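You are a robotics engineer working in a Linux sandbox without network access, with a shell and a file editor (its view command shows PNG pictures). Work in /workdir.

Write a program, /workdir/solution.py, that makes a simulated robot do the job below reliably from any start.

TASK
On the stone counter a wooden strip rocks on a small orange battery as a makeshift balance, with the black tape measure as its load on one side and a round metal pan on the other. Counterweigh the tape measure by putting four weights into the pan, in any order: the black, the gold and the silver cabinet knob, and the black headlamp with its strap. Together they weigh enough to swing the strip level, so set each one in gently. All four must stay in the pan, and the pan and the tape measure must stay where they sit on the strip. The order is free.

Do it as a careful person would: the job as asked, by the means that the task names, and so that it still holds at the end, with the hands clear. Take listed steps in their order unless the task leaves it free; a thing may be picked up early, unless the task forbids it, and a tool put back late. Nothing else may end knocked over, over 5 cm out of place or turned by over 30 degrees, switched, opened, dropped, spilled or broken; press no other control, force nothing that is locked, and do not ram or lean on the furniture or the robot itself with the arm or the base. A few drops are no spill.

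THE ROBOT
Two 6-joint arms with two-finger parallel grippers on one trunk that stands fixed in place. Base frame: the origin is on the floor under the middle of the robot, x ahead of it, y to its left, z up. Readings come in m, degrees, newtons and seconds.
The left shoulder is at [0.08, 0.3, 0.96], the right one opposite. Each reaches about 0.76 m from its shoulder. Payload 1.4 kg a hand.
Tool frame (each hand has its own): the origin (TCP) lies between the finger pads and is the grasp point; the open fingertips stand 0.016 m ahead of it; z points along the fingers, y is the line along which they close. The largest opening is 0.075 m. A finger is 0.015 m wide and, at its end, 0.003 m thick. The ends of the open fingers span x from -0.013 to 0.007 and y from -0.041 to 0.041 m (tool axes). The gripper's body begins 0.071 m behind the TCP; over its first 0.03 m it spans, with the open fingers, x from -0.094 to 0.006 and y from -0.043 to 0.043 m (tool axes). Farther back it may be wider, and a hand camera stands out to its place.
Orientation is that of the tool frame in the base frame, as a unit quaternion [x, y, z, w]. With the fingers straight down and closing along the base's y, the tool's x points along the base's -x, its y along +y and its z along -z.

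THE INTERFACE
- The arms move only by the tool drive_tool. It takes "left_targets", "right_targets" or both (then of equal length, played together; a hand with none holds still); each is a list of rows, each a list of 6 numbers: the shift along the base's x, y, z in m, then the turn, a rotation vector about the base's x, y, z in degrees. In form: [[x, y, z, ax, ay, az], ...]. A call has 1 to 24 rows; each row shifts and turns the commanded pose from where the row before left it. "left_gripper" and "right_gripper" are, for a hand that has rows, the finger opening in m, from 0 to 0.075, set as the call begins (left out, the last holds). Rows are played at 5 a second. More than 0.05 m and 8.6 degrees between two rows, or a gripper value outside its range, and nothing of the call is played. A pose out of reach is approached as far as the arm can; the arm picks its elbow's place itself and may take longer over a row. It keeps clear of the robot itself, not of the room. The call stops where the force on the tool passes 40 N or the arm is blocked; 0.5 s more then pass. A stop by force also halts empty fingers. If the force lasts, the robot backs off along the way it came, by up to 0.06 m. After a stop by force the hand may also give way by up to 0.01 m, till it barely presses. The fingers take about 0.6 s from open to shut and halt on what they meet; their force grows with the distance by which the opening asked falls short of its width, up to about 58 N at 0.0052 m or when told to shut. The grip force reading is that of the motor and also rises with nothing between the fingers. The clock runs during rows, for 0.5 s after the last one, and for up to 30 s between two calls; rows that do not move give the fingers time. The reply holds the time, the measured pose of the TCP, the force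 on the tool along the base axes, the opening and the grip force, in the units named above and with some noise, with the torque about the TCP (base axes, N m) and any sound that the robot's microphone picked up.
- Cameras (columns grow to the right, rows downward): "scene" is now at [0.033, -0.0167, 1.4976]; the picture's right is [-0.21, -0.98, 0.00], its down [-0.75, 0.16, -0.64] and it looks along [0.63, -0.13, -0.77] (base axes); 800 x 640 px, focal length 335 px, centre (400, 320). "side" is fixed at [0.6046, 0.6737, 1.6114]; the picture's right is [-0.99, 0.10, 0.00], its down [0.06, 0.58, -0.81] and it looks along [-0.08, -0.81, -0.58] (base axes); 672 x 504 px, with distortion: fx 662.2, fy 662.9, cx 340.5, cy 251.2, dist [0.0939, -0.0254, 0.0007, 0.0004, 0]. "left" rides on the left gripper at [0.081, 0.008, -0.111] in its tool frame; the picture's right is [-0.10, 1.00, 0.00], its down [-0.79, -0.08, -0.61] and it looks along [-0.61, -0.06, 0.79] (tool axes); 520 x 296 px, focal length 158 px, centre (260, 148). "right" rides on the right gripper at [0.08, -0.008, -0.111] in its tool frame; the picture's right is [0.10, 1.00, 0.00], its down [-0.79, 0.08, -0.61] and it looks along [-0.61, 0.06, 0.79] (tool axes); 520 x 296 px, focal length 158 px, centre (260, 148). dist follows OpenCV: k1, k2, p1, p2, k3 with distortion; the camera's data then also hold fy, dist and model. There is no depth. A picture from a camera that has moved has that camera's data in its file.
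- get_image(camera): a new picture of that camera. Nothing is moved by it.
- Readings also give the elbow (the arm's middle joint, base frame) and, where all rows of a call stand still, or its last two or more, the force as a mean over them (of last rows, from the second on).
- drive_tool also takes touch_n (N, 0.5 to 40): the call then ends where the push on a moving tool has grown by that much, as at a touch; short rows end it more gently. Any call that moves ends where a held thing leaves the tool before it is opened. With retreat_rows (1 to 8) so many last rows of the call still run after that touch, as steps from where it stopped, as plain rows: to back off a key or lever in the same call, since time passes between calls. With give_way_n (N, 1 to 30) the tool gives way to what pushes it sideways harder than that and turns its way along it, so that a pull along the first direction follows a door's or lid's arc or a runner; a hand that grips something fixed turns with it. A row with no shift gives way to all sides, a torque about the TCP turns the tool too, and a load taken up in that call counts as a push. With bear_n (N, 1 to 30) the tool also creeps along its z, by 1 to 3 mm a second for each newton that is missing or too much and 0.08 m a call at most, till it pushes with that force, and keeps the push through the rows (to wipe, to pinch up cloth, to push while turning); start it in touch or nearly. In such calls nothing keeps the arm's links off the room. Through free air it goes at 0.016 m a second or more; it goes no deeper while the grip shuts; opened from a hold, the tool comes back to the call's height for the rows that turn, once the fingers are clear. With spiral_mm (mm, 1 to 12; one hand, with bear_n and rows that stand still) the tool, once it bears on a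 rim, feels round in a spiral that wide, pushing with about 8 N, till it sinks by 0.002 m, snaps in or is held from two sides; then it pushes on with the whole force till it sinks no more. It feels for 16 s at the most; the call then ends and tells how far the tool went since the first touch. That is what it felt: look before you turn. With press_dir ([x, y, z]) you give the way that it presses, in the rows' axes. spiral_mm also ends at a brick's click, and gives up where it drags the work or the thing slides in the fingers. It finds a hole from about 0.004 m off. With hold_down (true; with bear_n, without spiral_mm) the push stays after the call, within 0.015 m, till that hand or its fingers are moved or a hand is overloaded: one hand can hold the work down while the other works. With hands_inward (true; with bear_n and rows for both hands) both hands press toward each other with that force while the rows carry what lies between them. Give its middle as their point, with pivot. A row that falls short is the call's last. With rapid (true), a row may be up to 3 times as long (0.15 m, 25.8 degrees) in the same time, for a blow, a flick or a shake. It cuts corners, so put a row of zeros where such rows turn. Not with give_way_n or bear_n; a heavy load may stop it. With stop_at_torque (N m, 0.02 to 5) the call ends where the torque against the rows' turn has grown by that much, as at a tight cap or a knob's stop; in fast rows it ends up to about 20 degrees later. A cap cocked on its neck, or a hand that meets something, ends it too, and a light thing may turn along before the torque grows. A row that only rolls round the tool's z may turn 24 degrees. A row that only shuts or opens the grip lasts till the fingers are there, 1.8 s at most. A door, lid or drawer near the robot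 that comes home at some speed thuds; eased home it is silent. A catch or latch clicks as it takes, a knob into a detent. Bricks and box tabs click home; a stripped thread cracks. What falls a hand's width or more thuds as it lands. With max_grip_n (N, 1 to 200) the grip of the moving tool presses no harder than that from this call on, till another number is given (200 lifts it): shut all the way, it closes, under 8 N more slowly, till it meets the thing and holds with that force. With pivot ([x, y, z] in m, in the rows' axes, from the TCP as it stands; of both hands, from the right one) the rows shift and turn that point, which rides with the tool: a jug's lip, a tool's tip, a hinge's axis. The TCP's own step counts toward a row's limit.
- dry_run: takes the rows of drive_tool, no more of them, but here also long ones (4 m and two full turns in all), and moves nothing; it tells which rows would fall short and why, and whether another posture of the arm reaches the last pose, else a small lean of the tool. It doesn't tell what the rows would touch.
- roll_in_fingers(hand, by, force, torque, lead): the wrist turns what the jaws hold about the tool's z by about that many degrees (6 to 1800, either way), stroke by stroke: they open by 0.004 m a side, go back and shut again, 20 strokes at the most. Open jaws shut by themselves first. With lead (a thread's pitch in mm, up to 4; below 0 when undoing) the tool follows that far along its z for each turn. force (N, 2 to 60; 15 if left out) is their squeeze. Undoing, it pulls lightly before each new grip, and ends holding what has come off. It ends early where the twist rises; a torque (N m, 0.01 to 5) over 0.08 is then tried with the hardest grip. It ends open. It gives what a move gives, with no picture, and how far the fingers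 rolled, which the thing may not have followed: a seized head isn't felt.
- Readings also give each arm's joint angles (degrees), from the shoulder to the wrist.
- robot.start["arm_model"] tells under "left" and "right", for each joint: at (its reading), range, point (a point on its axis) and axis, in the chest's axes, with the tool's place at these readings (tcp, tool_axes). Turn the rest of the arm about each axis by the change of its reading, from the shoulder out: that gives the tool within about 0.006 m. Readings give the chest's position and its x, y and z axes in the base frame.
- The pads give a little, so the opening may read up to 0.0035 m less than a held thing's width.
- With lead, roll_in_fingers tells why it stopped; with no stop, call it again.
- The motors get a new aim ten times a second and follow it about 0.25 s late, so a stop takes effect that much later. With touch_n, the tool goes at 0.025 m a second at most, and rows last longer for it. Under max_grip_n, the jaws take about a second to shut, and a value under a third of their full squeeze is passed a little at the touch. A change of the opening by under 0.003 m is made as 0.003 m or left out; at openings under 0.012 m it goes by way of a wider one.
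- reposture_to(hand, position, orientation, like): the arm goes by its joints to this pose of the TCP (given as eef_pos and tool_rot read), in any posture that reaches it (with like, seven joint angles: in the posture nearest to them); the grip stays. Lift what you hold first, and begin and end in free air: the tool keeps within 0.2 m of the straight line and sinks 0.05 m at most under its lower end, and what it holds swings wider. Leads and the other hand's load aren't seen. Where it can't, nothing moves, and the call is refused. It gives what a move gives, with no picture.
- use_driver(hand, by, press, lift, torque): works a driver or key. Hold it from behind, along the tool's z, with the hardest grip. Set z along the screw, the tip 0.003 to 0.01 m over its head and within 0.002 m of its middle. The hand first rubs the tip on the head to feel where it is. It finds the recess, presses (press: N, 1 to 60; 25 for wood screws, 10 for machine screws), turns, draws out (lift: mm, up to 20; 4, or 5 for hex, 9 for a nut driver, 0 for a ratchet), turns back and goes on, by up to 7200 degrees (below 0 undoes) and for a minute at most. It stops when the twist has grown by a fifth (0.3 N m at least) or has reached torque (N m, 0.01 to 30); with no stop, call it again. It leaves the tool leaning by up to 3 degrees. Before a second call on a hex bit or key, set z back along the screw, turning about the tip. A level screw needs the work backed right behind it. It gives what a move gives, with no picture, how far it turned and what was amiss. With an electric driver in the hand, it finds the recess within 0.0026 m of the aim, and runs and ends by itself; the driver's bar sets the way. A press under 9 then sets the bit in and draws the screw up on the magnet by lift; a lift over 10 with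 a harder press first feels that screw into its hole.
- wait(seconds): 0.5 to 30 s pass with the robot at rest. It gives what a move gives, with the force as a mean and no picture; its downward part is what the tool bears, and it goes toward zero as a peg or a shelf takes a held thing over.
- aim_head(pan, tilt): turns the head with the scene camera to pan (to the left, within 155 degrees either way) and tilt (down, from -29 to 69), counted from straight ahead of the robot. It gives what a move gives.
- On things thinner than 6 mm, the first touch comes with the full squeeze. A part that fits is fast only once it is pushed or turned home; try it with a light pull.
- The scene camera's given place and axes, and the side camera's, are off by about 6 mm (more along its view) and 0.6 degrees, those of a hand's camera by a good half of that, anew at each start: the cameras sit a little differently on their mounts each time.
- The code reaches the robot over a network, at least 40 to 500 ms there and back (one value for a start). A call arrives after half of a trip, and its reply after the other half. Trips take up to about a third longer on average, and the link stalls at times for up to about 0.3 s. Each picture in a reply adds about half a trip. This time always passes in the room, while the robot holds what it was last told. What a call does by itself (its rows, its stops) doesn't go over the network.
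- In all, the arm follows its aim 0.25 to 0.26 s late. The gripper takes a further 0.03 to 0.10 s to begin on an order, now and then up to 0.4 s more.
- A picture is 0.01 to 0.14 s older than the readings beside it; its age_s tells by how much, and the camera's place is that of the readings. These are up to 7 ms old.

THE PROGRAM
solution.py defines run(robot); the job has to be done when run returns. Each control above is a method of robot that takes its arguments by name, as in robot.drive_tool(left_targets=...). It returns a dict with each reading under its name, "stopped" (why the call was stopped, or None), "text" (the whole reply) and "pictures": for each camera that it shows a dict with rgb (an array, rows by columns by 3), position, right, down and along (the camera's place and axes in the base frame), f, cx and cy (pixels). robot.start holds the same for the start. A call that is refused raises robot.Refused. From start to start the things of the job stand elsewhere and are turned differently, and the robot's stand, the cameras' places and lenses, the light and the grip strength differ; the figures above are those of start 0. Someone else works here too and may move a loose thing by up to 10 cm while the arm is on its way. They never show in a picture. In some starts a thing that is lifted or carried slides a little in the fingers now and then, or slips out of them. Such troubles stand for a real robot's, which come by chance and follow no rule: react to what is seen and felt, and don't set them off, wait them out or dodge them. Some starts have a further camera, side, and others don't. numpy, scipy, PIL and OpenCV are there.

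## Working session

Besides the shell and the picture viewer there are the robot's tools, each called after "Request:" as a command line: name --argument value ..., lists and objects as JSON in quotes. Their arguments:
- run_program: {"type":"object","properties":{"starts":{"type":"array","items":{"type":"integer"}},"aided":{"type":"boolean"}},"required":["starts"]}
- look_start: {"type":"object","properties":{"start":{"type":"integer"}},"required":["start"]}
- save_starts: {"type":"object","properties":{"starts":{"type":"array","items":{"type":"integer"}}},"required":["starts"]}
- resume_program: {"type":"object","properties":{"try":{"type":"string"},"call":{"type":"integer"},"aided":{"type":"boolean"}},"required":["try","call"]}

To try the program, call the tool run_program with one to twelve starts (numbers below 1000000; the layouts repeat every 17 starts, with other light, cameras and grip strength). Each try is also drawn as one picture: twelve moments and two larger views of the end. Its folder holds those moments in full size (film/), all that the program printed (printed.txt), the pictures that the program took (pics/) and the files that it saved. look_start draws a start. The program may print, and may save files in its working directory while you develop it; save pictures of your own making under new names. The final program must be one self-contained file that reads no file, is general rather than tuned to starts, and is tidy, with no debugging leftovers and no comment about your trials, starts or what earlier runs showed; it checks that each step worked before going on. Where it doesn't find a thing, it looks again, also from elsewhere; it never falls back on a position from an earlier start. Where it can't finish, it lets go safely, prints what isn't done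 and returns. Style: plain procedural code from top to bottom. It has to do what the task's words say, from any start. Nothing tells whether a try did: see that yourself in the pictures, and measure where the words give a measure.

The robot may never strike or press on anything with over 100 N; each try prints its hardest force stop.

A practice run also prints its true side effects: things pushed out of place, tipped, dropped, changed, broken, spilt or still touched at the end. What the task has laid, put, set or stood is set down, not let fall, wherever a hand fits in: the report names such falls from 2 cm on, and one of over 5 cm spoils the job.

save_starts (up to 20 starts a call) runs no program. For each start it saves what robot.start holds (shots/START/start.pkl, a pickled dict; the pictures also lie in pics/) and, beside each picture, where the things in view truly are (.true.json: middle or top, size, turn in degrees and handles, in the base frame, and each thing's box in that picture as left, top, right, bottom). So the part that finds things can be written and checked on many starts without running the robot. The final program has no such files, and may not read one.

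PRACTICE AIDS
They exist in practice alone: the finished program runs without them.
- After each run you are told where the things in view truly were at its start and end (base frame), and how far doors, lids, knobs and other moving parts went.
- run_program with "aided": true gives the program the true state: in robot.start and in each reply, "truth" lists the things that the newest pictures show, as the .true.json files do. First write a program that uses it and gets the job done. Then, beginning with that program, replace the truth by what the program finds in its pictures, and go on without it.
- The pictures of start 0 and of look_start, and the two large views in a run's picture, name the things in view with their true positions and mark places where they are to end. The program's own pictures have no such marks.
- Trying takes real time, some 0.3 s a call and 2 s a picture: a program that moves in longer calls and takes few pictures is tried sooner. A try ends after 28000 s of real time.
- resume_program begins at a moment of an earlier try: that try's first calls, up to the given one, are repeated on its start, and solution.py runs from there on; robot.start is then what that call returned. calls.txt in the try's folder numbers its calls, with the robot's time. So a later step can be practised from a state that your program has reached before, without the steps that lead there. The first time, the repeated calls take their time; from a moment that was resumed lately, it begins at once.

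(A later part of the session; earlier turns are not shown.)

```bash
cd /workdir && wc -l src/*.py && cat src/a_head.py src/e_plan.py
```

```text
  130 src/a_head.py
  214 src/b_vision.py
  170 src/c_arm.py
   91 src/d_scene.py
  118 src/e_plan.py
  223 src/f_act.py
  116 src/g_job.py
 1062 total
"""Counterweigh the tape measure: set the headlamp and three cabinet knobs into the pan.

The head camera's picture of the stone counter serves as a map.  A hand camera finds its own
place on that map by the stone's pattern, and things are measured by fitting their outlines to
the pictures.  Poses are 4 x 4 matrices in the map's frame, lengths are in m, angles in degrees.
"""
import cv2
import numpy as np
from numpy.linalg import inv, norm
from scipy.spatial import ConvexHull
from scipy.spatial.transform import Rotation

TOP = 0.915                      # height of the counter
SIDE = {'left': 1, 'right': -1}

READINGS = {}                    # the robot's newest reply
HANDS = {}                       # per hand: camera mount, error of its readings, joint lag, load
SCENE = {}                       # map, counter's edge, balance, pan and weights


class Trouble(Exception):
    """A step did not work."""


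# ---------------------------------------------------------------- geometry

def rotation(vector):
    return cv2.Rodrigues(np.asarray(vector, float))[0]


def turn(degrees, axis='z'):
    return rotation(np.radians(degrees) * np.eye(3)['xyz'.index(axis)])


def frame(place=(0, 0, 0), axes=np.eye(3)):
    pose = np.eye(4)
    pose[:3, :3], pose[:3, 3] = axes, place
    return pose


def apply(pose, points):
    return np.asarray(points, float) @ pose[:3, :3].T + pose[:3, 3]


def nudge(pose, twist):
    return frame(pose[:3, 3] + twist[:3], rotation(twist[3:]) @ pose[:3, :3])


def gap(goal, pose):
    """The twist (shift, rotation vector in radians) that takes pose to goal."""
    return np.r_[goal[:3, 3] - pose[:3, 3], Rotation.from_matrix(goal[:3, :3] @ pose[:3, :3].T).as_rotvec()]


def raised(pose, height):
    return frame((0, 0, height)) @ pose


def yaw_of(pose):
    return np.degrees(np.arctan2(-pose[0, 1], pose[1, 1]))


def wrap(degrees):
    return (degrees + 180) % 360 - 180


def grid(*axes):
    return np.stack(np.meshgrid(*axes, indexing='ij'), -1).reshape(-1, len(axes))


def lathe(*profile, at=(0, 0, 0), sides=24):
    a = np.arange(sides) * 2 * np.pi / sides
    return np.vstack([np.c_[r * np.cos(a), r * np.sin(a), 0 * a + z] for r, z in profile]) + at


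def block(low, high, bevel=0.0):
    low, high, corners = np.array(low), np.array(high), grid(*[(-1, 1)] * 3)
    return np.vstack([(low + high) / 2 + corners * ((high - low) / 2 - bevel * (1 - e)) for e in np.eye(3)])


def shape(parts, rings=()):
    """A body made of convex parts; rings are further lines that show on its surface."""
    return dict(parts=parts, rings=list(rings), points=np.vstack(parts),
                planes=[np.unique(ConvexHull(p).equations.round(5), axis=0) for p in parts])


def outside(points, body):
    """Per point in the body's frame, a lower bound on its distance from the body; below zero inside."""
    return np.min([(points @ planes[:, :3].T + planes[:, 3]).max(1) for planes in body['planes']], 0)


def distance(points, body, pose):
    local = apply(inv(pose), points)
    rough = norm(local, axis=1).min() - norm(body['points'], axis=1).max()
    return rough if rough > .04 else outside(local, body).min()


KNOB = shape([lathe((.0133, 0), (.0157, .003), (.0157, .007), (.006, .0127)),
              lathe((.006, .0117), (.006, .0214)), lathe((.006, .0214), (.0086, .026))],
             [lathe((.0157, .0062)), lathe((.0138, .0085)), lathe((.0086, .026))])
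COIL = np.array([-.0125, 0, .026])          # top of the headlamp's rolled strap; its lens faces +x
HEADLAMP = shape([lathe((.031, -COIL[2]), (.031, 0), at=COIL),
                  block((.0173, -.021, 0), (.036, .021, .0347), .0028),
                  lathe((.011, .034), (.011, .041), sides=12)[:, ::-1] + (0, 0, .0173)],
                 [lathe((.0045, 0), at=(.027, .011, .036), sides=12), lathe((.031, 0), at=COIL),
                  lathe((.0115, .041))[:, ::-1] + (0, 0, .0173)])
FLOOR, RIM = .005, .0455
PAN = shape([lathe((.0505, 0), (.0575, RIM), sides=48)], [lathe((.0575, RIM), sides=48)])
ON_STRIP = frame((0, .181, .012))           # the pan's seat; the strip runs along its own y
STRIP = shape([block((-.025, -.25, 0), (.025, .25, .012)), block((-.04, -.197, .012), (.04, -.121, .052), .006)])
BALANCE = shape(STRIP['parts'] + [apply(ON_STRIP, PAN['points'])], [apply(ON_STRIP, PAN['rings'][0])])
TIPPED = 4.1                                # slope of the strip while the tape's end is down


def strip_pose(foot, slope):
    """The strip, rocked on the edge of the battery that stands at foot."""
    return foot @ frame((0, -.013, .017), turn(slope, 'x')) @ frame((0, .013, 0))


# One finger in the tool frame, with y counted outward from its pad, and the gripper's body.
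FINGER_BACK = np.array([(5.5, 2.7, 12.6), (5.5, 7.2, -12.1), (5.8, 11.1, -22.3), (5.4, 22.4, -47.9)]) / 1e3
FINGER_FRONT = np.array([(-.6, 0, 14.5), (-5.5, 0, 14.8), (-18.7, 0, .4), (-27.5, .6, -10)]) / 1e3
FINGER = np.vstack([FINGER_BACK, FINGER_FRONT, [(.0055, 0, .0126), (-.0055, .0027, .0148)],
                    grid((.006, -.07), (0, .024), (-.06, -.071))])
PALM = block((-.094, -.045, -.17), (.008, .045, -.071))


def fingers(width, points=FINGER):
    return [(points + (0, width / 2, 0)) * (1, side, 1) for side in (1, -1)]


# ---------------------------------------------------------------- planning

# Grips: the TCP's place on the weight, and the fingers' width when open and when shut on it.
BY_FLANGE = dict(at=(-.0045, 0, .0285), opening=.04, shut=.017)
BY_CASE = dict(at=(.019, 0, .03), opening=.066, shut=.045)      # from behind: the fingers clear the pan's rim
BY_STRAP = dict(at=COIL * (1, 1, .9), opening=.075, shut=.063)  # from either end, to turn the headlamp


def dense(line):
    return np.vstack([np.linspace(a, b, int(norm(b - a) / .006) + 2) for a, b in zip(line, line[1:])])


FINGER_EDGES = np.vstack([dense(FINGER_BACK), dense(FINGER_BACK * (1, 0, 1)), dense(FINGER_FRONT)])
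ACROSS = np.linspace(-1, 1, 7)
PALM_AND_CAMERA = np.vstack([grid([.01], .045 * ACROSS, .049 * ACROSS - .12),
                             grid(.051 * ACROSS - .043, .045 * ACROSS, [-.07]),
                             grid(.04 * ACROSS + .062, .022 * ACROSS[::2], (-.1, -.134))])


def hand_points(opening):
    return np.vstack(fingers(opening, FINGER_EDGES) + [PALM_AND_CAMERA])


def room(points, things):
    """How far the points keep from the things, and from the counter, whose height is known better."""
    x, _, z = apply(inv(SCENE['foot']), points).T
    return min([np.maximum(z + .004, SCENE['edge'] - x).min()] + [distance(points, *thing) for thing in things])


def effort(hand, place, heading, tilt, points, things):
    """The cost of a hand pose; it grows with tilt, with stretch and with nearness to things."""
    offset = abs(wrap(heading - bearing(hand, place)))
    if offset > 85:
        return np.inf
    pose = tool(place, heading, tilt)
    bend = ease(hand, pose)
    spare = room(apply(pose, points), things) if bend > 24 else 0
    if spare < .004:
        return np.inf
    return (1.2e6 * max(0, .015 - spare) ** 2 + .003 * offset ** 2 + max(.3 * tilt, tilt - 38)
            + max(0, 48 - bend) ** 2 / 8)


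def pan_tilt(weight):
    """The least tilt at which the left hand reaches into the pan with this weight."""
    heading = bearing('left', SCENE['pan'][:3, 3])
    place = SCENE['pan'][:3, 3] + turn(heading) @ ((.019, 0, .038) if weight['body'] is HEADLAMP else (0, 0, .06))
    return next((tilt for tilt in range(44, 68) if ease('left', tool(place, heading, tilt)) > 76 - .8 * tilt), 68)


def plan_for(weight, away_from=None):
    """The first step of the cheapest way into the pan, or else out of another weight's way.

    Only the left hand reaches the pan, so the way may lead over spots on the counter.  A state of
    the weight is a spot and one of 36 yaws; a step takes it with some hand, tilt and twist of grip.
    """
    lamp, others = weight['body'] is HEADLAMP, standing(weight)
    centre = frame(COIL * (lamp, lamp, 0))
    yaws = yaw_of(weight['pose']) + np.arange(0, 360, 10)
    spots = np.vstack([(weight['pose'] @ centre)[:3, 3],
                       apply(SCENE['foot'], grid(SCENE['edge'] + np.array([.042, .062]), np.arange(-.2, .37, .05), [0]))])
    poses = [[frame(spot, turn(yaw)) @ inv(centre) for yaw in yaws] for spot in spots]
    bulk = np.vstack([weight['body']['points'] + (0, 0, height) for height in (0, .02)])
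    spare = np.array([[min(distance(apply(pose, bulk), *thing) for thing in others) for pose in row] for row in poses])
    inland = (inv(SCENE['foot']) @ np.array(poses))[..., 0, 3] - SCENE['edge']
    lying = np.where((spare > .014) & (inland > .033), 40 * norm(spots - spots[0], axis=1, keepdims=True)
                     + 600 * (.04 - spare).clip(0) + 700 * (.06 - inland).clip(0), np.inf)

    def steps(hands, tilts, grip, twists):
        tips, found, costs = np.vstack(fingers(grip['opening'], FINGER[[0, 1, 5, 6, 7]])), [], []
        for hand in hands:
            for tilt in tilts:
                up = tool((0, 0, 0), 0, tilt)[2, :3]
                points = np.vstack([hand_points(grip['opening']), tips + .02 * up, tips + .04 * up])
                table = [[effort(hand, apply(pose, grip['at']), yaw, tilt, points, others)
                          for pose, yaw in zip(row, yaws)] for row in poses]
                for k in twists if lamp else range(36):
                    goal = tool(apply(poses[0][k], grip['at']), yaws[k], tilt)
                    found.append(dict(grip, hand=hand, weight=weight, grip=inv(weight['pose']) @ goal, spot=None))
                    costs.append(np.roll(table, -k, 1))
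        return found, np.array(costs)

    least = pan_tilt(weight)
    last, last_cost = steps(['left'], range(least, min(least + 10, 70), 3), BY_CASE if lamp else BY_FLANGE, [0])
    if away_from is None and last_cost[:, 0, 0].min() < 65:
        return last[last_cost[:, 0, 0].argmin()]
    relay, relay_cost = steps(SIDE, range(30 if lamp else 45, 66, 5), BY_STRAP if lamp else BY_FLANGE, np.r_[-3:4, 15:22])
    if away_from is None:
        to_go = last_cost.min(0)
    else:
        to_go = 800 * (.2 - norm(spots - away_from['pose'][:3, 3], axis=1, keepdims=True)).clip(0) + np.zeros(36)
        to_go[0] = np.inf
    direct = to_go[0, 0]
    for _ in range(4):
        put = relay_cost + lying + to_go
        total = 30 + relay_cost + put.min((1, 2), keepdims=True)
        to_go = np.minimum(to_go, total.min(0))
    if to_go[0, 0] == np.inf:
        return None
    if to_go[0, 0] == direct:
        return last[last_cost[:, 0, 0].argmin()]
    best = total[:, 0, 0].argmin()
    spot, yaw = divmod(put[best].argmin(), 36)
    return dict(relay[best], spot=poses[spot][yaw])


def plan():
    """The next step: the headlamp goes into the pan first, then the knobs from left to right."""
    first, *rest = sorted(lying('counter'), key=lambda w: (w['body'] is not HEADLAMP, -w['pose'][1, 3]))
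    step = plan_for(first)
    for weight in sorted(rest, key=lambda w: norm(gap(w['pose'], first['pose'])[:2])):
        step = step or plan_for(weight, None if first['body'] is KNOB else first)
    if not step:
        SCENE['mistaken'].append(first['pose'][:3, 3])
        raise Trouble(f"there is no room to take the {first['name']}")
    return step
```

```bash
cd /workdir && cat src/f_act.py src/g_job.py
```

```text
# ---------------------------------------------------------------- getting about

def carried(hand):
    """Points on the hand and on its load, in the tool frame."""
    state, points = HANDS[hand], hand_points(width(hand))
    return np.vstack([points, apply(state['hold'], state['load']['body']['points'])]) if state['load'] else points


def way_out(hand, pose, lifts=(0, .012, .024)):
    """The pose a short way off that best leads the hand and its load out of a narrow place."""
    points, things, found = carried(hand), standing(), []
    for shift in grid(np.arange(-2, 3) * .012, np.arange(-2, 3) * .012, lifts):
        out = swung(hand, frame(shift) @ pose, pose[2, 3] + shift[2])
        spare = np.array([room(apply(nudge(pose, gap(out, pose) * part), points), things) for part in (.3, .6, 1)])
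        found.append((out, -norm(shift) - 200 * ((.017 - spare).clip(0) ** 2).sum() - (ease(hand, out) < 20)))
    return best_of(found)[0]


def travel(robot, hand, goal):
    """Go to the goal on the lowest way that keeps clear of everything known."""
    now, points, things = where(hand), carried(hand), standing()
    if room(apply(now, points), things) < .012:
        move(robot, hand, way_out(hand, now), .012)
        now = where(hand)
    needed = min([.017] + [room(apply(pose, points), things) - .003 for pose in (now, goal)])
    ways = [[now, goal]] + [[now, lifted(hand, now, level), lifted(hand, goal, level), goal]
                            for level in max(now[2, 3], goal[2, 3]) + np.arange(0, .16, .015)]
    for way in ways:
        if all(room(apply(nudge(a, gap(b, a) * part), points), things) > needed
               for a, b in zip(way, way[1:]) for part in np.linspace(0, 1, int(norm(gap(b, a)[:3]) / .012) + 2)):
            for pose in way[1:]:
                for slip in (.004, .014):
                    if norm(gap(pose, where(hand))[:3]) > slip or norm(gap(pose, where(hand))[3:]) > .07:
                        move(robot, hand, pose, .022 if HANDS[hand]['load'] else .04)
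                if norm(gap(pose, where(hand))[:3]) > .02:
                    raise Trouble(f'the {hand} hand does not get there')
            return
    raise Trouble(f'the {hand} hand finds no clear way')


def clear_above(hand, pose, spare):
    """The pose, lifted till the hand and its load keep that far from everything known."""
    while room(apply(pose, carried(hand)), standing()) < spare:
        pose = swung(hand, pose, pose[2, 3] + .004)
    return pose


def park(robot, hand):
    goal = on_map(hand, tool((.29, .48 * SIDE[hand], .99), 38 * SIDE[hand], 10))
    if norm(gap(goal, where(hand))[:3]) > .05:
        if SCENE:
            travel(robot, hand, goal)
        else:
            move(robot, hand, goal, .045)


# ---------------------------------------------------------------- measuring

SEEN = .19                       # least score of a close fit


def measure(cams, body, pose, spread):
    """Fit a thing; where a hand camera saw too little stone to find its place, the thing is its landmark."""
    if cams[0]['located']:
        return fit(cams, body, pose, spread)
    seen, score = fit(cams, body, pose, (.006, .005, .003, *spread[3:]))
    shift, hand = frame(gap(pose, seen)[:3]), cams[0]['hand']
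    if score > SEEN:
        learn_offsets(hand, shift @ where(hand), (.0005, 1))
    return shift @ seen, score


def see_pan(cams):
    """Renew the pan's pose and the strip's slope; what lies in the pan moves along."""
    seat, found = inv(SCENE['strip']) @ SCENE['pan'], []
    for slope in (TIPPED, 0, -TIPPED) if len(cams) > 1 else [SCENE['slope']]:
        pan, score = measure(cams, PAN, strip_pose(SCENE['foot'], slope) @ seat, (.004, .003, .002, 0, 0, 0))
        found.append(((slope, pan), score - 4 * norm(gap(pan, strip_pose(SCENE['foot'], slope) @ seat)[:3])))
    (slope, pan), score = best_of(found)
    if score < SEEN:
        raise Trouble('the pan is not seen where it was')
    for weight in lying('pan'):
        weight['pose'] = pan @ inv(SCENE['pan']) @ weight['pose']
    SCENE.update(slope=slope, strip=strip_pose(SCENE['foot'], slope), pan=pan)


def see_weight(cam, weight):
    """Renew the pose of a weight on the counter from a close picture."""
    spread = (.005, .005, 0, 0, 0, .1 * (weight['body'] is HEADLAMP))
    pose, score = measure([cam], weight['body'], weight['pose'], spread)
    if score < SEEN:
        SCENE['mistaken'].append(weight['pose'][:3, 3])
        raise Trouble(f"the {weight['name']} is not seen where it was")
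    weight['pose'] = pose


def see_hold(cam):
    """Renew the pose of the load in the fingers."""
    state = HANDS[cam['hand']]
    body, level = state['load']['body'], tool((0, 0, 0), 0, tilt_of(inv(state['hold'])))
    pose, score = fit([dict(cam, pose=level @ state['mount'], hidden=cam['fingers'])], body, level @ state['hold'],
                      (.002, .001, .003) + ((.03, .08, .03) if body is HEADLAMP else (0, 0, 0)))
    if score > SEEN:
        state['hold'] = inv(level) @ pose


# ---------------------------------------------------------------- handling

def take(robot, step):
    """Pick the step's weight up from the counter."""
    hand, weight, state = step['hand'], step['weight'], HANDS[step['hand']]
    low = (weight['pose'] @ step['grip'])[2, 3]
    set_fingers(robot, hand, step['opening'])
    travel(robot, hand, way_out(hand, swung(hand, weight['pose'] @ step['grip'], low + .055)))
    see_weight(look(robot, hand, .01), weight)
    for _ in range(3):
        move(robot, hand, swung(hand, weight['pose'] @ step['grip'], low + .036), .012)
        see_weight(look(robot, hand), weight)
        goal = weight['pose'] @ step['grip']
        if room(apply(goal, carried(hand)), standing(weight)) < .002:
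            raise Trouble(f"there is no room round the {weight['name']}")
        align(robot, hand, goal, low + .034, .0015)
        dip(robot, hand, low)
        cam = look(robot, hand)
        if cam['located']:
            see_weight(cam, weight)
        ahead, aside, up = turn(-yaw_of(goal)) @ gap(weight['pose'] @ step['grip'], where(hand))[:3]
        note('miss', np.round([ahead * 1e3, aside * 1e3, up * 1e3], 1))
        if abs(ahead) < .0045 and abs(aside) < .006 and abs(up) < .006:
            break
        rise(robot, hand, low + .036)
    else:
        raise Trouble(f"the hand does not settle round the {weight['name']}")
    set_fingers(robot, hand, 0)
    note('width', round(width(hand), 4))
    if abs(width(hand) - step['shut']) > .006:
        set_fingers(robot, hand, step['opening'])
        raise Trouble(f"the grip missed the {weight['name']}")
    state.update(load=weight, step=step,
                 hold=inv(where(hand)) @ frame(turn(yaw_of(goal)) @ (0, -aside, 0)) @ weight['pose'])
    weight['state'] = 'held'
    move(robot, hand, way_out(hand, where(hand), [.022]), .012)
    rise(robot, hand, low + .022)
    see_hold(look(robot, hand))


def holding(hand, spot, height):
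    """The hand pose that holds the load that high over a spot, as nearly upright as the arm's reach allows."""
    state, found = HANDS[hand], []
    for lean in range(11):
        pose = inv(state['hold']) @ frame(axes=turn(-lean, 'y'))
        load = pose @ state['hold']
        lowest = apply(load, state['load']['body']['points'])[:, 2].min()
        pose = spot @ frame((-load[0, 3], -load[1, 3], height - lowest)) @ pose
        found.append((pose, min(28, ease(hand, pose)) - lean))
    return best_of(found)[0]


def let_go(robot, hand, place):
    state = HANDS[hand]
    state['load'].update(state=place, pose=where(hand) @ state['hold'])
    state['load'] = None
    set_fingers(robot, hand, width(hand) + (.009 if place == 'pan' else .02))


def upright(pose, base):
    """The pose, set flat on the plane of the base."""
    local = inv(base) @ pose
    return base @ frame(local[:3, 3] * (1, 1, 0), turn(yaw_of(local)))


def put_on_counter(robot, step):
    hand, weight = step['hand'], step['weight']
    goal = holding(hand, step['spot'], .002)
    travel(robot, hand, swung(hand, goal, goal[2, 3] + .026))
    see_hold(look(robot, hand, .01))
    goal = holding(hand, step['spot'], .002)
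    align(robot, hand, goal, goal[2, 3] + .018, .003)
    dip(robot, hand, goal[2, 3])
    let_go(robot, hand, 'counter')
    weight['pose'] = upright(weight['pose'], SCENE['foot'])
    rise(robot, hand, goal[2, 3] + .04)
    see_weight(look(robot, hand), weight)


def seat_for(step):
    """The headlamp's seat is the pan's floor; the knobs stand on its strap, the far two first."""
    pan = SCENE['pan']
    axes = turn(bearing('left', pan[:3, 3]) - yaw_of(pan) - yaw_of(step['grip']))
    if step['weight']['body'] is HEADLAMP:
        return pan @ frame((0, 0, FLOOR), axes)
    span = np.arange(-.028, .0281, .001)
    seats = grid(span, span, [0])
    places = apply(inv(pan) @ lying('pan', HEADLAMP)[0]['pose'], COIL + seats)
    spare = [.029 - norm(seats, axis=1), .0141 - seats[:, 0], .036 - norm(places[:, :2], axis=1)]
    spare += [norm((places - (inv(pan) @ w['pose'])[:3, 3])[:, :2], axis=1) - .0314 for w in lying('pan', KNOB)]
    unwanted = np.minimum(norm(abs(seats) - (.0105, .021, 0), axis=1) + (seats[:, 0] < 0) + .001 * (seats[:, 1] < 0),
                          norm(seats - (-.0195, 0, 0), axis=1) + .012)
    return pan @ frame(places[np.argmax(np.min(spare, 0).clip(None, .004) - .5 * unwanted)], axes)


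def put_in_pan(robot, step):
    """Carry the load low to the pan's side, over the rim, and down onto its seat."""
    hand, weight = 'left', step['weight']
    seat, from_left = seat_for(step), (inv(SCENE['foot']) @ where(hand))[1, 3] > ON_STRIP[1, 3]
    gate = frame(apply(SCENE['foot'], (-.097, ON_STRIP[1, 3] + (.085 if from_left else -.085), 0)), turn(yaw_of(seat)))
    travel(robot, hand, clear_above(hand, holding(hand, gate, .016), .018))
    see_hold(look(robot, hand, .008))
    travel(robot, hand, clear_above(hand, holding(hand, seat, .003), .014))
    cam = look(robot, hand, .008)
    see_hold(cam)
    see_pan([cam])
    seat = seat_for(step)
    goal = holding(hand, seat, .003)
    hover = clear_above(hand, goal, .012)
    align(robot, hand, goal, hover[2, 3] - .002)
    dip(robot, hand, goal[2, 3])
    note('release', inv(seat) @ where(hand) @ HANDS[hand]['hold'])
    let_go(robot, hand, 'pan')
    weight['pose'] = upright(weight['pose'], seat)
    rise(robot, hand, hover[2, 3] + .01)


# ---------------------------------------------------------------- the job

def prepare(robot):
    """Get the arms out of the head camera's way and map the counter."""
    for hand in SIDE:
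        if hand not in HANDS:
            mount = inv(reading(hand)) @ camera(robot.start['pictures'][hand])['pose']
            HANDS[hand] = dict(mount=mount, calibrated=False, offsets=np.zeros(18), cov=np.diag(OFFSET_DOUBT ** 2),
                               last_seen=reading(hand), lag=np.zeros(6), load=None)
            move(robot, hand, tool(reading(hand)[:3, 3] * (1, 1, 0) + (-.03, 0, .97), 0, 0))
        park(robot, hand)
    map_counter(robot)


def free_hands(robot):
    """Put back what is still held, and park both hands.  What slipped out over the pan lies in it."""
    READINGS.update(robot.wait(seconds=1.5))
    for hand, state in HANDS.items():
        weight = state['load']
        if weight and width(hand) < state['step']['shut'] - .008:
            floor = SCENE['pan'] @ frame((0, 0, FLOOR + COIL[2] * (weight['body'] is KNOB)))
            pose = upright(where(hand) @ state['hold'], floor)
            weight.update(pose=pose, state='pan' if norm(gap(pose, floor)[:2]) < .05 else 'lost')
            state['load'] = None
        elif weight:
            rise(robot, hand, where(hand)[2, 3] + .02)
            put_on_counter(robot, dict(state['step'], spot=weight['pose']))
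        if where(hand)[0, 3] > .4:
            rise(robot, hand, where(hand)[2, 3] + .05)
        park(robot, hand)


def view_counter(robot, attempt):
    """Pictures of the counter from the head and, in each attempt from somewhat elsewhere, from both hands."""
    SCENE['map'] = dict(snap(robot, 'scene'), pose=SCENE['map']['pose'])
    cams, aside = [SCENE['map']], (0, .04, -.04)[attempt % 3]
    for hand, views in (('right', ((-.12, .15, 10), (-.19, .09, 10))), ('left', ((.19, .15, -15), (.06, .09, -15)))):
        park(robot, 'right')
        set_fingers(robot, hand, .075)
        for along, height, heading in views:
            view = tool(apply(SCENE['foot'], (-.19, along + aside, height)), heading, 35)
            while ease(hand, view) < 35 and view[0, 3] > .4:
                view[0, 3] -= .005
            travel(robot, hand, view)
            if not HANDS[hand]['calibrated']:
                calibrate(hand, [camera(robot.start['pictures'][hand]), snap(robot, hand)])
            cams.append(look(robot, hand, .012))
    return [cam for cam in cams if cam['located']]


def find_weights(cams):
    """Find the weights on the counter.  One more than expected counts only if it is seen clearly."""
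    SCENE['weights'] = lying('pan')
    for name, body, total in (('headlamp', HEADLAMP, 1), ('knob', KNOB, 3)):
        for score, pose in search(cams, body, standing(), total):
            expected = len(lying('pan', body) + lying('counter', body)) < total
            note('found', name, round(score, 2), expected, pose)
            if score > (.15 if expected and SCENE['slope'] == TIPPED else .24):
                if not expected:
                    lying('pan', body)[-1]['state'] = 'lost'
                SCENE['weights'].append(dict(name=name, body=body, pose=pose, state='counter'))
    SCENE['covered'] = cover(SCENE['map'], solids_of(*standing()), 1).astype(np.float32)


def fill_pan(robot):
    if not lying('counter', HEADLAMP) + lying('pan', HEADLAMP):
        raise Trouble('the headlamp was not found')
    for _ in range(12):
        if not lying('counter'):
            return
        step = plan()
        note('step', step['hand'], step['weight']['name'], 'pan' if step['spot'] is None else 'relay')
        park(robot, 'left' if step['hand'] == 'right' else 'right')
        take(robot, step)
        if step['spot'] is None:
            put_in_pan(robot, step)
        else:
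            put_on_counter(robot, step)


def give_up(robot):
    for _ in range(3):
        try:
            free_hands(robot)
            break
        except (Trouble, robot.Refused) as trouble:
            print(f'While letting go: {trouble}.')
    print(f"Not done: the strip was not seen level; {len(lying('pan'))} of the 4 weights were set into the pan.")


def run(robot):
    READINGS.update(robot.start)
    for attempt in range(14):
        try:
            if SCENE:
                free_hands(robot)
            else:
                prepare(robot)
            cams = view_counter(robot, attempt)
            note('survey', len(cams))
            see_pan(cams)
            find_weights(cams)
            if SCENE['slope'] < TIPPED and lying('pan') and not lying('counter'):
                free_hands(robot)
                print('Done: the weights are in the pan and the strip has swung level.')
                return
            fill_pan(robot)
        except (Trouble, robot.Refused) as trouble:
            note('TROUBLE', str(trouble))
            print(f"{READINGS['t']:.0f} {trouble}")
    if SCENE:
        give_up(robot)
    else:
        print('Not done: the balance was not found, and no weight was moved.')
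```

```bash
cd /workdir && cat src/c_arm.py src/d_scene.py
```

```text
# ---------------------------------------------------------------- arms

PLAY = np.radians([.12, .75, .38, .35, .14, .15])   # how far each joint trails its command

# A hand strays from its readings by offsets of the map, of the tool and of the six joints.
OFFSET_DOUBT = np.repeat([.012, .012, .003, .01, .02, .02], 3)
OFFSET_DRIFT = np.repeat([.001, .002, .0005, .002, .001, .001], 3)


def tool(place, heading, tilt):
    """A hand pose: the fingers close level and lean from straight down toward the heading."""
    return frame(place, turn(heading) @ turn(180 - tilt, 'y'))


def tilt_of(pose):
    return np.degrees(np.arccos(-pose[2, 2]))


def bearing(hand, place):
    """The heading from the arm's first axis to a place."""
    return np.degrees(np.arctan2(place[1] - .3 * SIDE[hand], place[0] - .06))


def reading(hand):
    return frame(READINGS[hand + '_eef_pos'], Rotation.from_quat(READINGS[hand + '_tool_rot']).as_matrix())


def width(hand):
    return READINGS[hand + '_gripper_width']


def joints(hand, pose):
    """For a pose as read: the six joint angles in radians, and the tool's twist per joint."""
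    x, _, z, place = pose[:3].T
    base, up, wrist = np.array([.06, .3 * SIDE[hand], .96]), np.array([0, 0, 1]), place - .044 * x - .1662 * z
    yaw = np.arctan2(wrist[1] - base[1], wrist[0] - base[0])
    out, across, _ = turn(np.degrees(yaw)).T
    pitch = np.arctan2(-z[2], z @ out)
    normal = np.sin(pitch) * out + np.cos(pitch) * up
    shoulder, upper, lower = base + .02 * out, .264, .2522
    arm = wrist - .074 * (np.cos(pitch) * out - np.sin(pitch) * up) - shoulder
    bend = np.arccos(np.clip((arm @ arm - upper ** 2 - lower ** 2) / (2 * upper * lower), -1, 1))
    lift = np.arctan2(arm[2], arm @ out) + np.arctan2(lower * np.sin(bend), upper + lower * np.cos(bend))
    elbow = shoulder + upper * (np.cos(lift) * out + np.sin(lift) * up)
    angles = yaw, -lift, bend, pitch + lift - bend, np.arcsin(z @ across), np.arctan2(pose[:3, 1] @ normal, -x @ normal)
    axes = np.array([up, across, across, across, normal, z])
    levers = place - np.array([base, shoulder, elbow, shoulder + arm, wrist, wrist])
    return np.array(angles), np.hstack([np.cross(axes, levers), axes]).T


def stray(hand, pose):
    """The tool's twist per offset, at a pose as read."""
    rates = np.hstack([np.eye(6), np.zeros((6, 6)), joints(hand, pose)[1]])
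    rates[:3, 3:6] = np.cross(pose[:3, 3] - (.6, 0, .95), np.eye(3))
    rates[:3, 6:9] = rates[3:, 9:12] = pose[:3, :3]
    return rates


def on_map(hand, pose):
    return nudge(pose, stray(hand, pose) @ HANDS[hand]['offsets'])


def as_read(hand, pose):
    rough = nudge(pose, -stray(hand, pose) @ HANDS[hand]['offsets'])
    return nudge(pose, -stray(hand, rough) @ HANDS[hand]['offsets'])


def where(hand):
    return on_map(hand, reading(hand))


def learn_offsets(hand, seen, doubts):
    """One Kalman step on a hand's offsets, from its pose as seen with these doubts in place and turn."""
    state, now = HANDS[hand], reading(hand)
    way, rates = gap(now, state['last_seen']), stray(hand, now)
    cov = state['cov'] + np.diag(OFFSET_DRIFT ** 2) * (.3 + norm(way[:3]) / .2 + norm(way[3:]))
    gain = cov @ rates.T @ inv(rates @ cov @ rates.T + np.diag(np.repeat(doubts, 3) ** 2))
    state.update(offsets=state['offsets'] + gain @ (gap(seen, now) - rates @ state['offsets']),
                 cov=cov - gain @ rates @ cov, last_seen=now)


def ease(hand, pose):
    """How far the arm is from full stretch and from the wrist's limits at a pose, in degrees of elbow bend."""
    _, _, bend, pitch, yaw, roll = np.degrees(joints(hand, as_read(hand, pose))[0])
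    return min(bend, 2 * (102 - pitch), 2 * (74 + pitch), 2 * (80 - abs(yaw)), 2 * (116 - abs(roll)))


def drive(robot, hand, rows, **options):
    state = HANDS[hand]
    for first in range(0, len(rows), 24):
        READINGS.update(robot.drive_tool(**{hand + '_targets': rows[first:first + 24]}, **options))
        if READINGS['stopped']:
            state['lag'] = np.zeros(6)
            raise Trouble(f"the {hand} hand was stopped: {READINGS['stopped']}")
        if state['load'] and width(hand) < state['step']['shut'] - .008:
            raise Trouble(f"the {state['load']['name']} slipped out")


def move(robot, hand, goal, pace=.03):
    """One straight move that also takes up the play of the joints that reverse."""
    state, now, goal = HANDS[hand], reading(hand), as_read(hand, goal)
    path = np.array([joints(hand, nudge(now, gap(goal, now) * part))[0] for part in np.linspace(0, 1, 9)])
    steps, lag = np.diff(path, axis=0), state['lag']
    for _ in range(10):
        slack, lag = lag - state['lag'], state['lag']
        for step in steps:
            lag = np.clip(lag + step + slack / len(steps), -PLAY, PLAY)
    aim = gap(nudge(goal, joints(hand, goal)[1] @ (lag - state['lag'])), now) * np.repeat([1, 180 / np.pi], 3)
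    count = int(max(norm(aim[:3]) / pace, norm(aim[3:]) / 6)) + 1
    drive(robot, hand, [(aim / count).tolist()] * count)
    end = joints(hand, reading(hand))[0]
    moved = end - path[0]
    one_way = (abs(moved) > .35 * PLAY) & (abs(steps).sum(0) < abs(steps.sum(0)) + .2 * PLAY)
    state['lag'] = np.where(one_way, np.sign(moved) * PLAY, np.clip(lag + path[-1] - end, -PLAY, PLAY))


def swung(hand, pose, height):
    """The pose that the shoulder joint alone makes of a pose, to bring the hand to that height."""
    read = as_read(hand, pose)
    shoulder = frame((.06, .3 * SIDE[hand], .96), turn(np.degrees(joints(hand, read)[0][0]))) @ frame((.02, 0, 0))
    out, _, up = apply(inv(shoulder), read[:3, 3])
    angle = np.arctan2(up, out) - np.arcsin(min(1, (up + height - pose[2, 3]) / np.hypot(out, up)))
    return on_map(hand, shoulder @ frame(axes=turn(np.degrees(angle), 'y')) @ inv(shoulder) @ read)


def lifted(hand, pose, height):
    """The pose at another height: straight above where the arm can make that, else swung up."""
    above = raised(pose, height - pose[2, 3])
    return above if ease(hand, above) > 35 else swung(hand, pose, height)


def align(robot, hand, goal, height, within=.0012):
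    """Bring the hand to where a dip of the shoulder from about that height ends at the goal."""
    for _ in range(9):
        now = where(hand)
        miss = gap(goal, swung(hand, now, goal[2, 3]))
        if norm(miss[:2]) < within and norm(miss[3:]) < .03:
            return
        move(robot, hand, swung(hand, goal, np.clip(now[2, 3], height - .003, height + .003)), .01)
    if norm(gap(goal, swung(hand, where(hand), goal[2, 3]))[:2]) > .004:
        raise Trouble(f'the {hand} hand does not settle')


def dip(robot, hand, height):
    """Lower the hand by the shoulder alone, so that no joint reverses, till it arrives or rests."""
    stalls, before, end = 0, np.inf, swung(hand, where(hand), height)
    for _ in range(10):
        rest = where(hand)[2, 3] - height
        stalls = stalls + 1 if before - rest < .0006 else 0
        if rest < .0012 or (stalls and rest < .0035) or (stalls > 1 and rest < .007):
            return
        if stalls > 1 or norm(gap(end, swung(hand, where(hand), height))[:2]) > .008:
            break
        move(robot, hand, swung(hand, where(hand), height + max(0, .45 * rest - .002)), .008)
        before = rest
    raise Trouble(f'the {hand} hand does not come down')


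def rise(robot, hand, height):
    for _ in range(5):
        if where(hand)[2, 3] > height - .007:
            return
        move(robot, hand, swung(hand, where(hand), height), .012)
    raise Trouble(f'the {hand} hand does not come up')


def set_fingers(robot, hand, opening):
    drive(robot, hand, [[0.0] * 6] * 3, **{hand + '_gripper': float(np.clip(opening, 0, .075))}, max_grip_n=25)


# ---------------------------------------------------------------- looking

def solids_of(*things):
    return [apply(pose, part) for body, pose in things for part in body['parts']]


def lying(state, body=None):
    """The weights, or those of one kind, that are on the 'counter' or in the 'pan'."""
    return [w for w in SCENE['weights'] if w['state'] == state and (body is None or w['body'] is body)]


def standing(but=None):
    """(body, pose) of everything known on the counter."""
    return ([(STRIP, SCENE['strip']), (PAN, SCENE['pan'])]
            + [(w['body'], w['pose']) for w in lying('counter') + lying('pan') if w is not but])


def snap(robot, name):
    return camera(robot.get_image(camera=name)['pictures'][name])


def calibrate(hand, cams):
    """Find where the camera truly sits on the hand from the open fingers' edges."""
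    mount = HANDS[hand]['mount']
    cams = [dict(cam, pose=mount) for cam in cams]
    lines = fingers(width(hand), FINGER_BACK) + fingers(width(hand), FINGER_FRONT)
    seen, score = settle([(cam, *trace(cam, line)) for cam in cams for line in lines], mount,
                         (.003, .002, .004, .005, .005, .005), (2, 2, 1, 1) + (.5,) * 6, .002)
    if score > .3:
        HANDS[hand].update(mount=mount @ inv(seen) @ mount, calibrated=True)


def look(robot, hand, doubt=.005):
    """Take a hand picture, and renew that hand's offsets from the stone's pattern."""
    state, cam = HANDS[hand], dict(snap(robot, hand), hand=hand)
    cam['pose'] = where(hand) @ state['mount']
    cam['fingers'] = cover(dict(cam, pose=state['mount']), fingers(width(hand)) + [PALM])
    cam['hidden'] = cam['fingers'].copy()
    if state['load']:
        cam['hidden'] |= cover(dict(cam, pose=state['mount']), solids_of((state['load']['body'], state['hold'])))
    for reach in (22, 45) if doubt > .005 else (22,):
        pose, cam['agree'] = locate(cam, solids_of(*standing()), doubt, reach)
        if cam['agree'] >= 45:
            learn_offsets(hand, pose @ inv(state['mount']), (.0004, .0012))
            return dict(cam, pose=where(hand) @ state['mount'])
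    return dict(cam, located=False)


def map_counter(robot):
    """Find the balance and the counter's front edge with the head camera."""
    for pan, tilt in ((0, 32), (-15, 42), (15, 42)):
        READINGS.update(robot.aim_head(pan=pan, tilt=tilt))
        head = snap(robot, 'scene')
        places = grid(np.arange(.5, .9, .12), np.arange(-.3, .31, .12), np.arange(-15, 16, 5))
        found = scan([head], BALANCE, [strip_pose(frame((x, y, TOP), turn(a)), TIPPED) for x, y, a in places],
                     .12, .005, 1.5)
        strip, score = fit([head], BALANCE, found[0][1], (.006, .004, .008, 0, 0, .03))
        foot = strip @ inv(strip_pose(np.eye(4), TIPPED))
        head['pose'], foot = (raised(pose, TOP - foot[2, 3]) for pose in (head['pose'], foot))
        offsets = np.arange(-.08, -.35, -.002)
        points, normals = trace(head, apply(foot, [(0, -.3, -.03), (0, .5, -.03)]))
        line = edge_strength(head, project(head, points + offsets[:, None, None] * foot[:3, 0]), normals, 1).mean(1)
        if score > .28 and line.max() > .2:
            first = np.argmax(line > .75 * line.max())
            strip = strip_pose(foot, TIPPED)
            SCENE.update(map=head, foot=foot, slope=TIPPED, strip=strip, pan=strip @ ON_STRIP,
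                         weights=[], mistaken=[],
                         edge=offsets[first + line[first:first + 5].argmax()],
                         covered=cover(head, solids_of((BALANCE, strip)), 1).astype(np.float32))
            return
    raise Trouble('the balance was not found')


def search(cams, body, others, count):
    """The best places on the counter for a body, clear of the others: (score, pose), best first."""
    cell, pitch, blur, yaws = (.07, .005, 1.5, np.arange(0, 360, 20)) if body is HEADLAMP else (.03, .0025, 1, [0])
    places = grid(np.arange(SCENE['edge'] + .01 + cell / 2, .12, cell), np.arange(-.33, .42, cell), yaws)
    places = [SCENE['foot'] @ frame((x, y, 0), turn(a)) for x, y, a in places]
    cams = [dict(cam, hidden=cam['hidden'] | cover(cam, solids_of(*others), 0)) for cam in cams]
    core, found, best = np.array([(0, 0, .004), (0, 0, .02)]), [], []
    for _, pose in scan(cams, body, places, cell, pitch, blur):
        if len(found) < 6 + 3 * count and all(distance(apply(pose, core), *thing) > .012 for thing in others):
            pose, _ = fit(cams, body, pose, (.003, .003, 0, 0, 0, .15 * (body is HEADLAMP)))
            doubts = sum(norm(pose[:3, 3] - place) < .012 for place in SCENE['mistaken'] if body is KNOB)
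            found.append((scan(cams, body, [pose], .0015, .0005, .5)[0][0] - .05 * doubts, pose))
    for score, pose in sorted(found, key=lambda f: -f[0]):
        if all(norm(gap(pose, other)[:2]) > .028 for _, other in best):
            best.append((score, pose))
    return best[:count]
```

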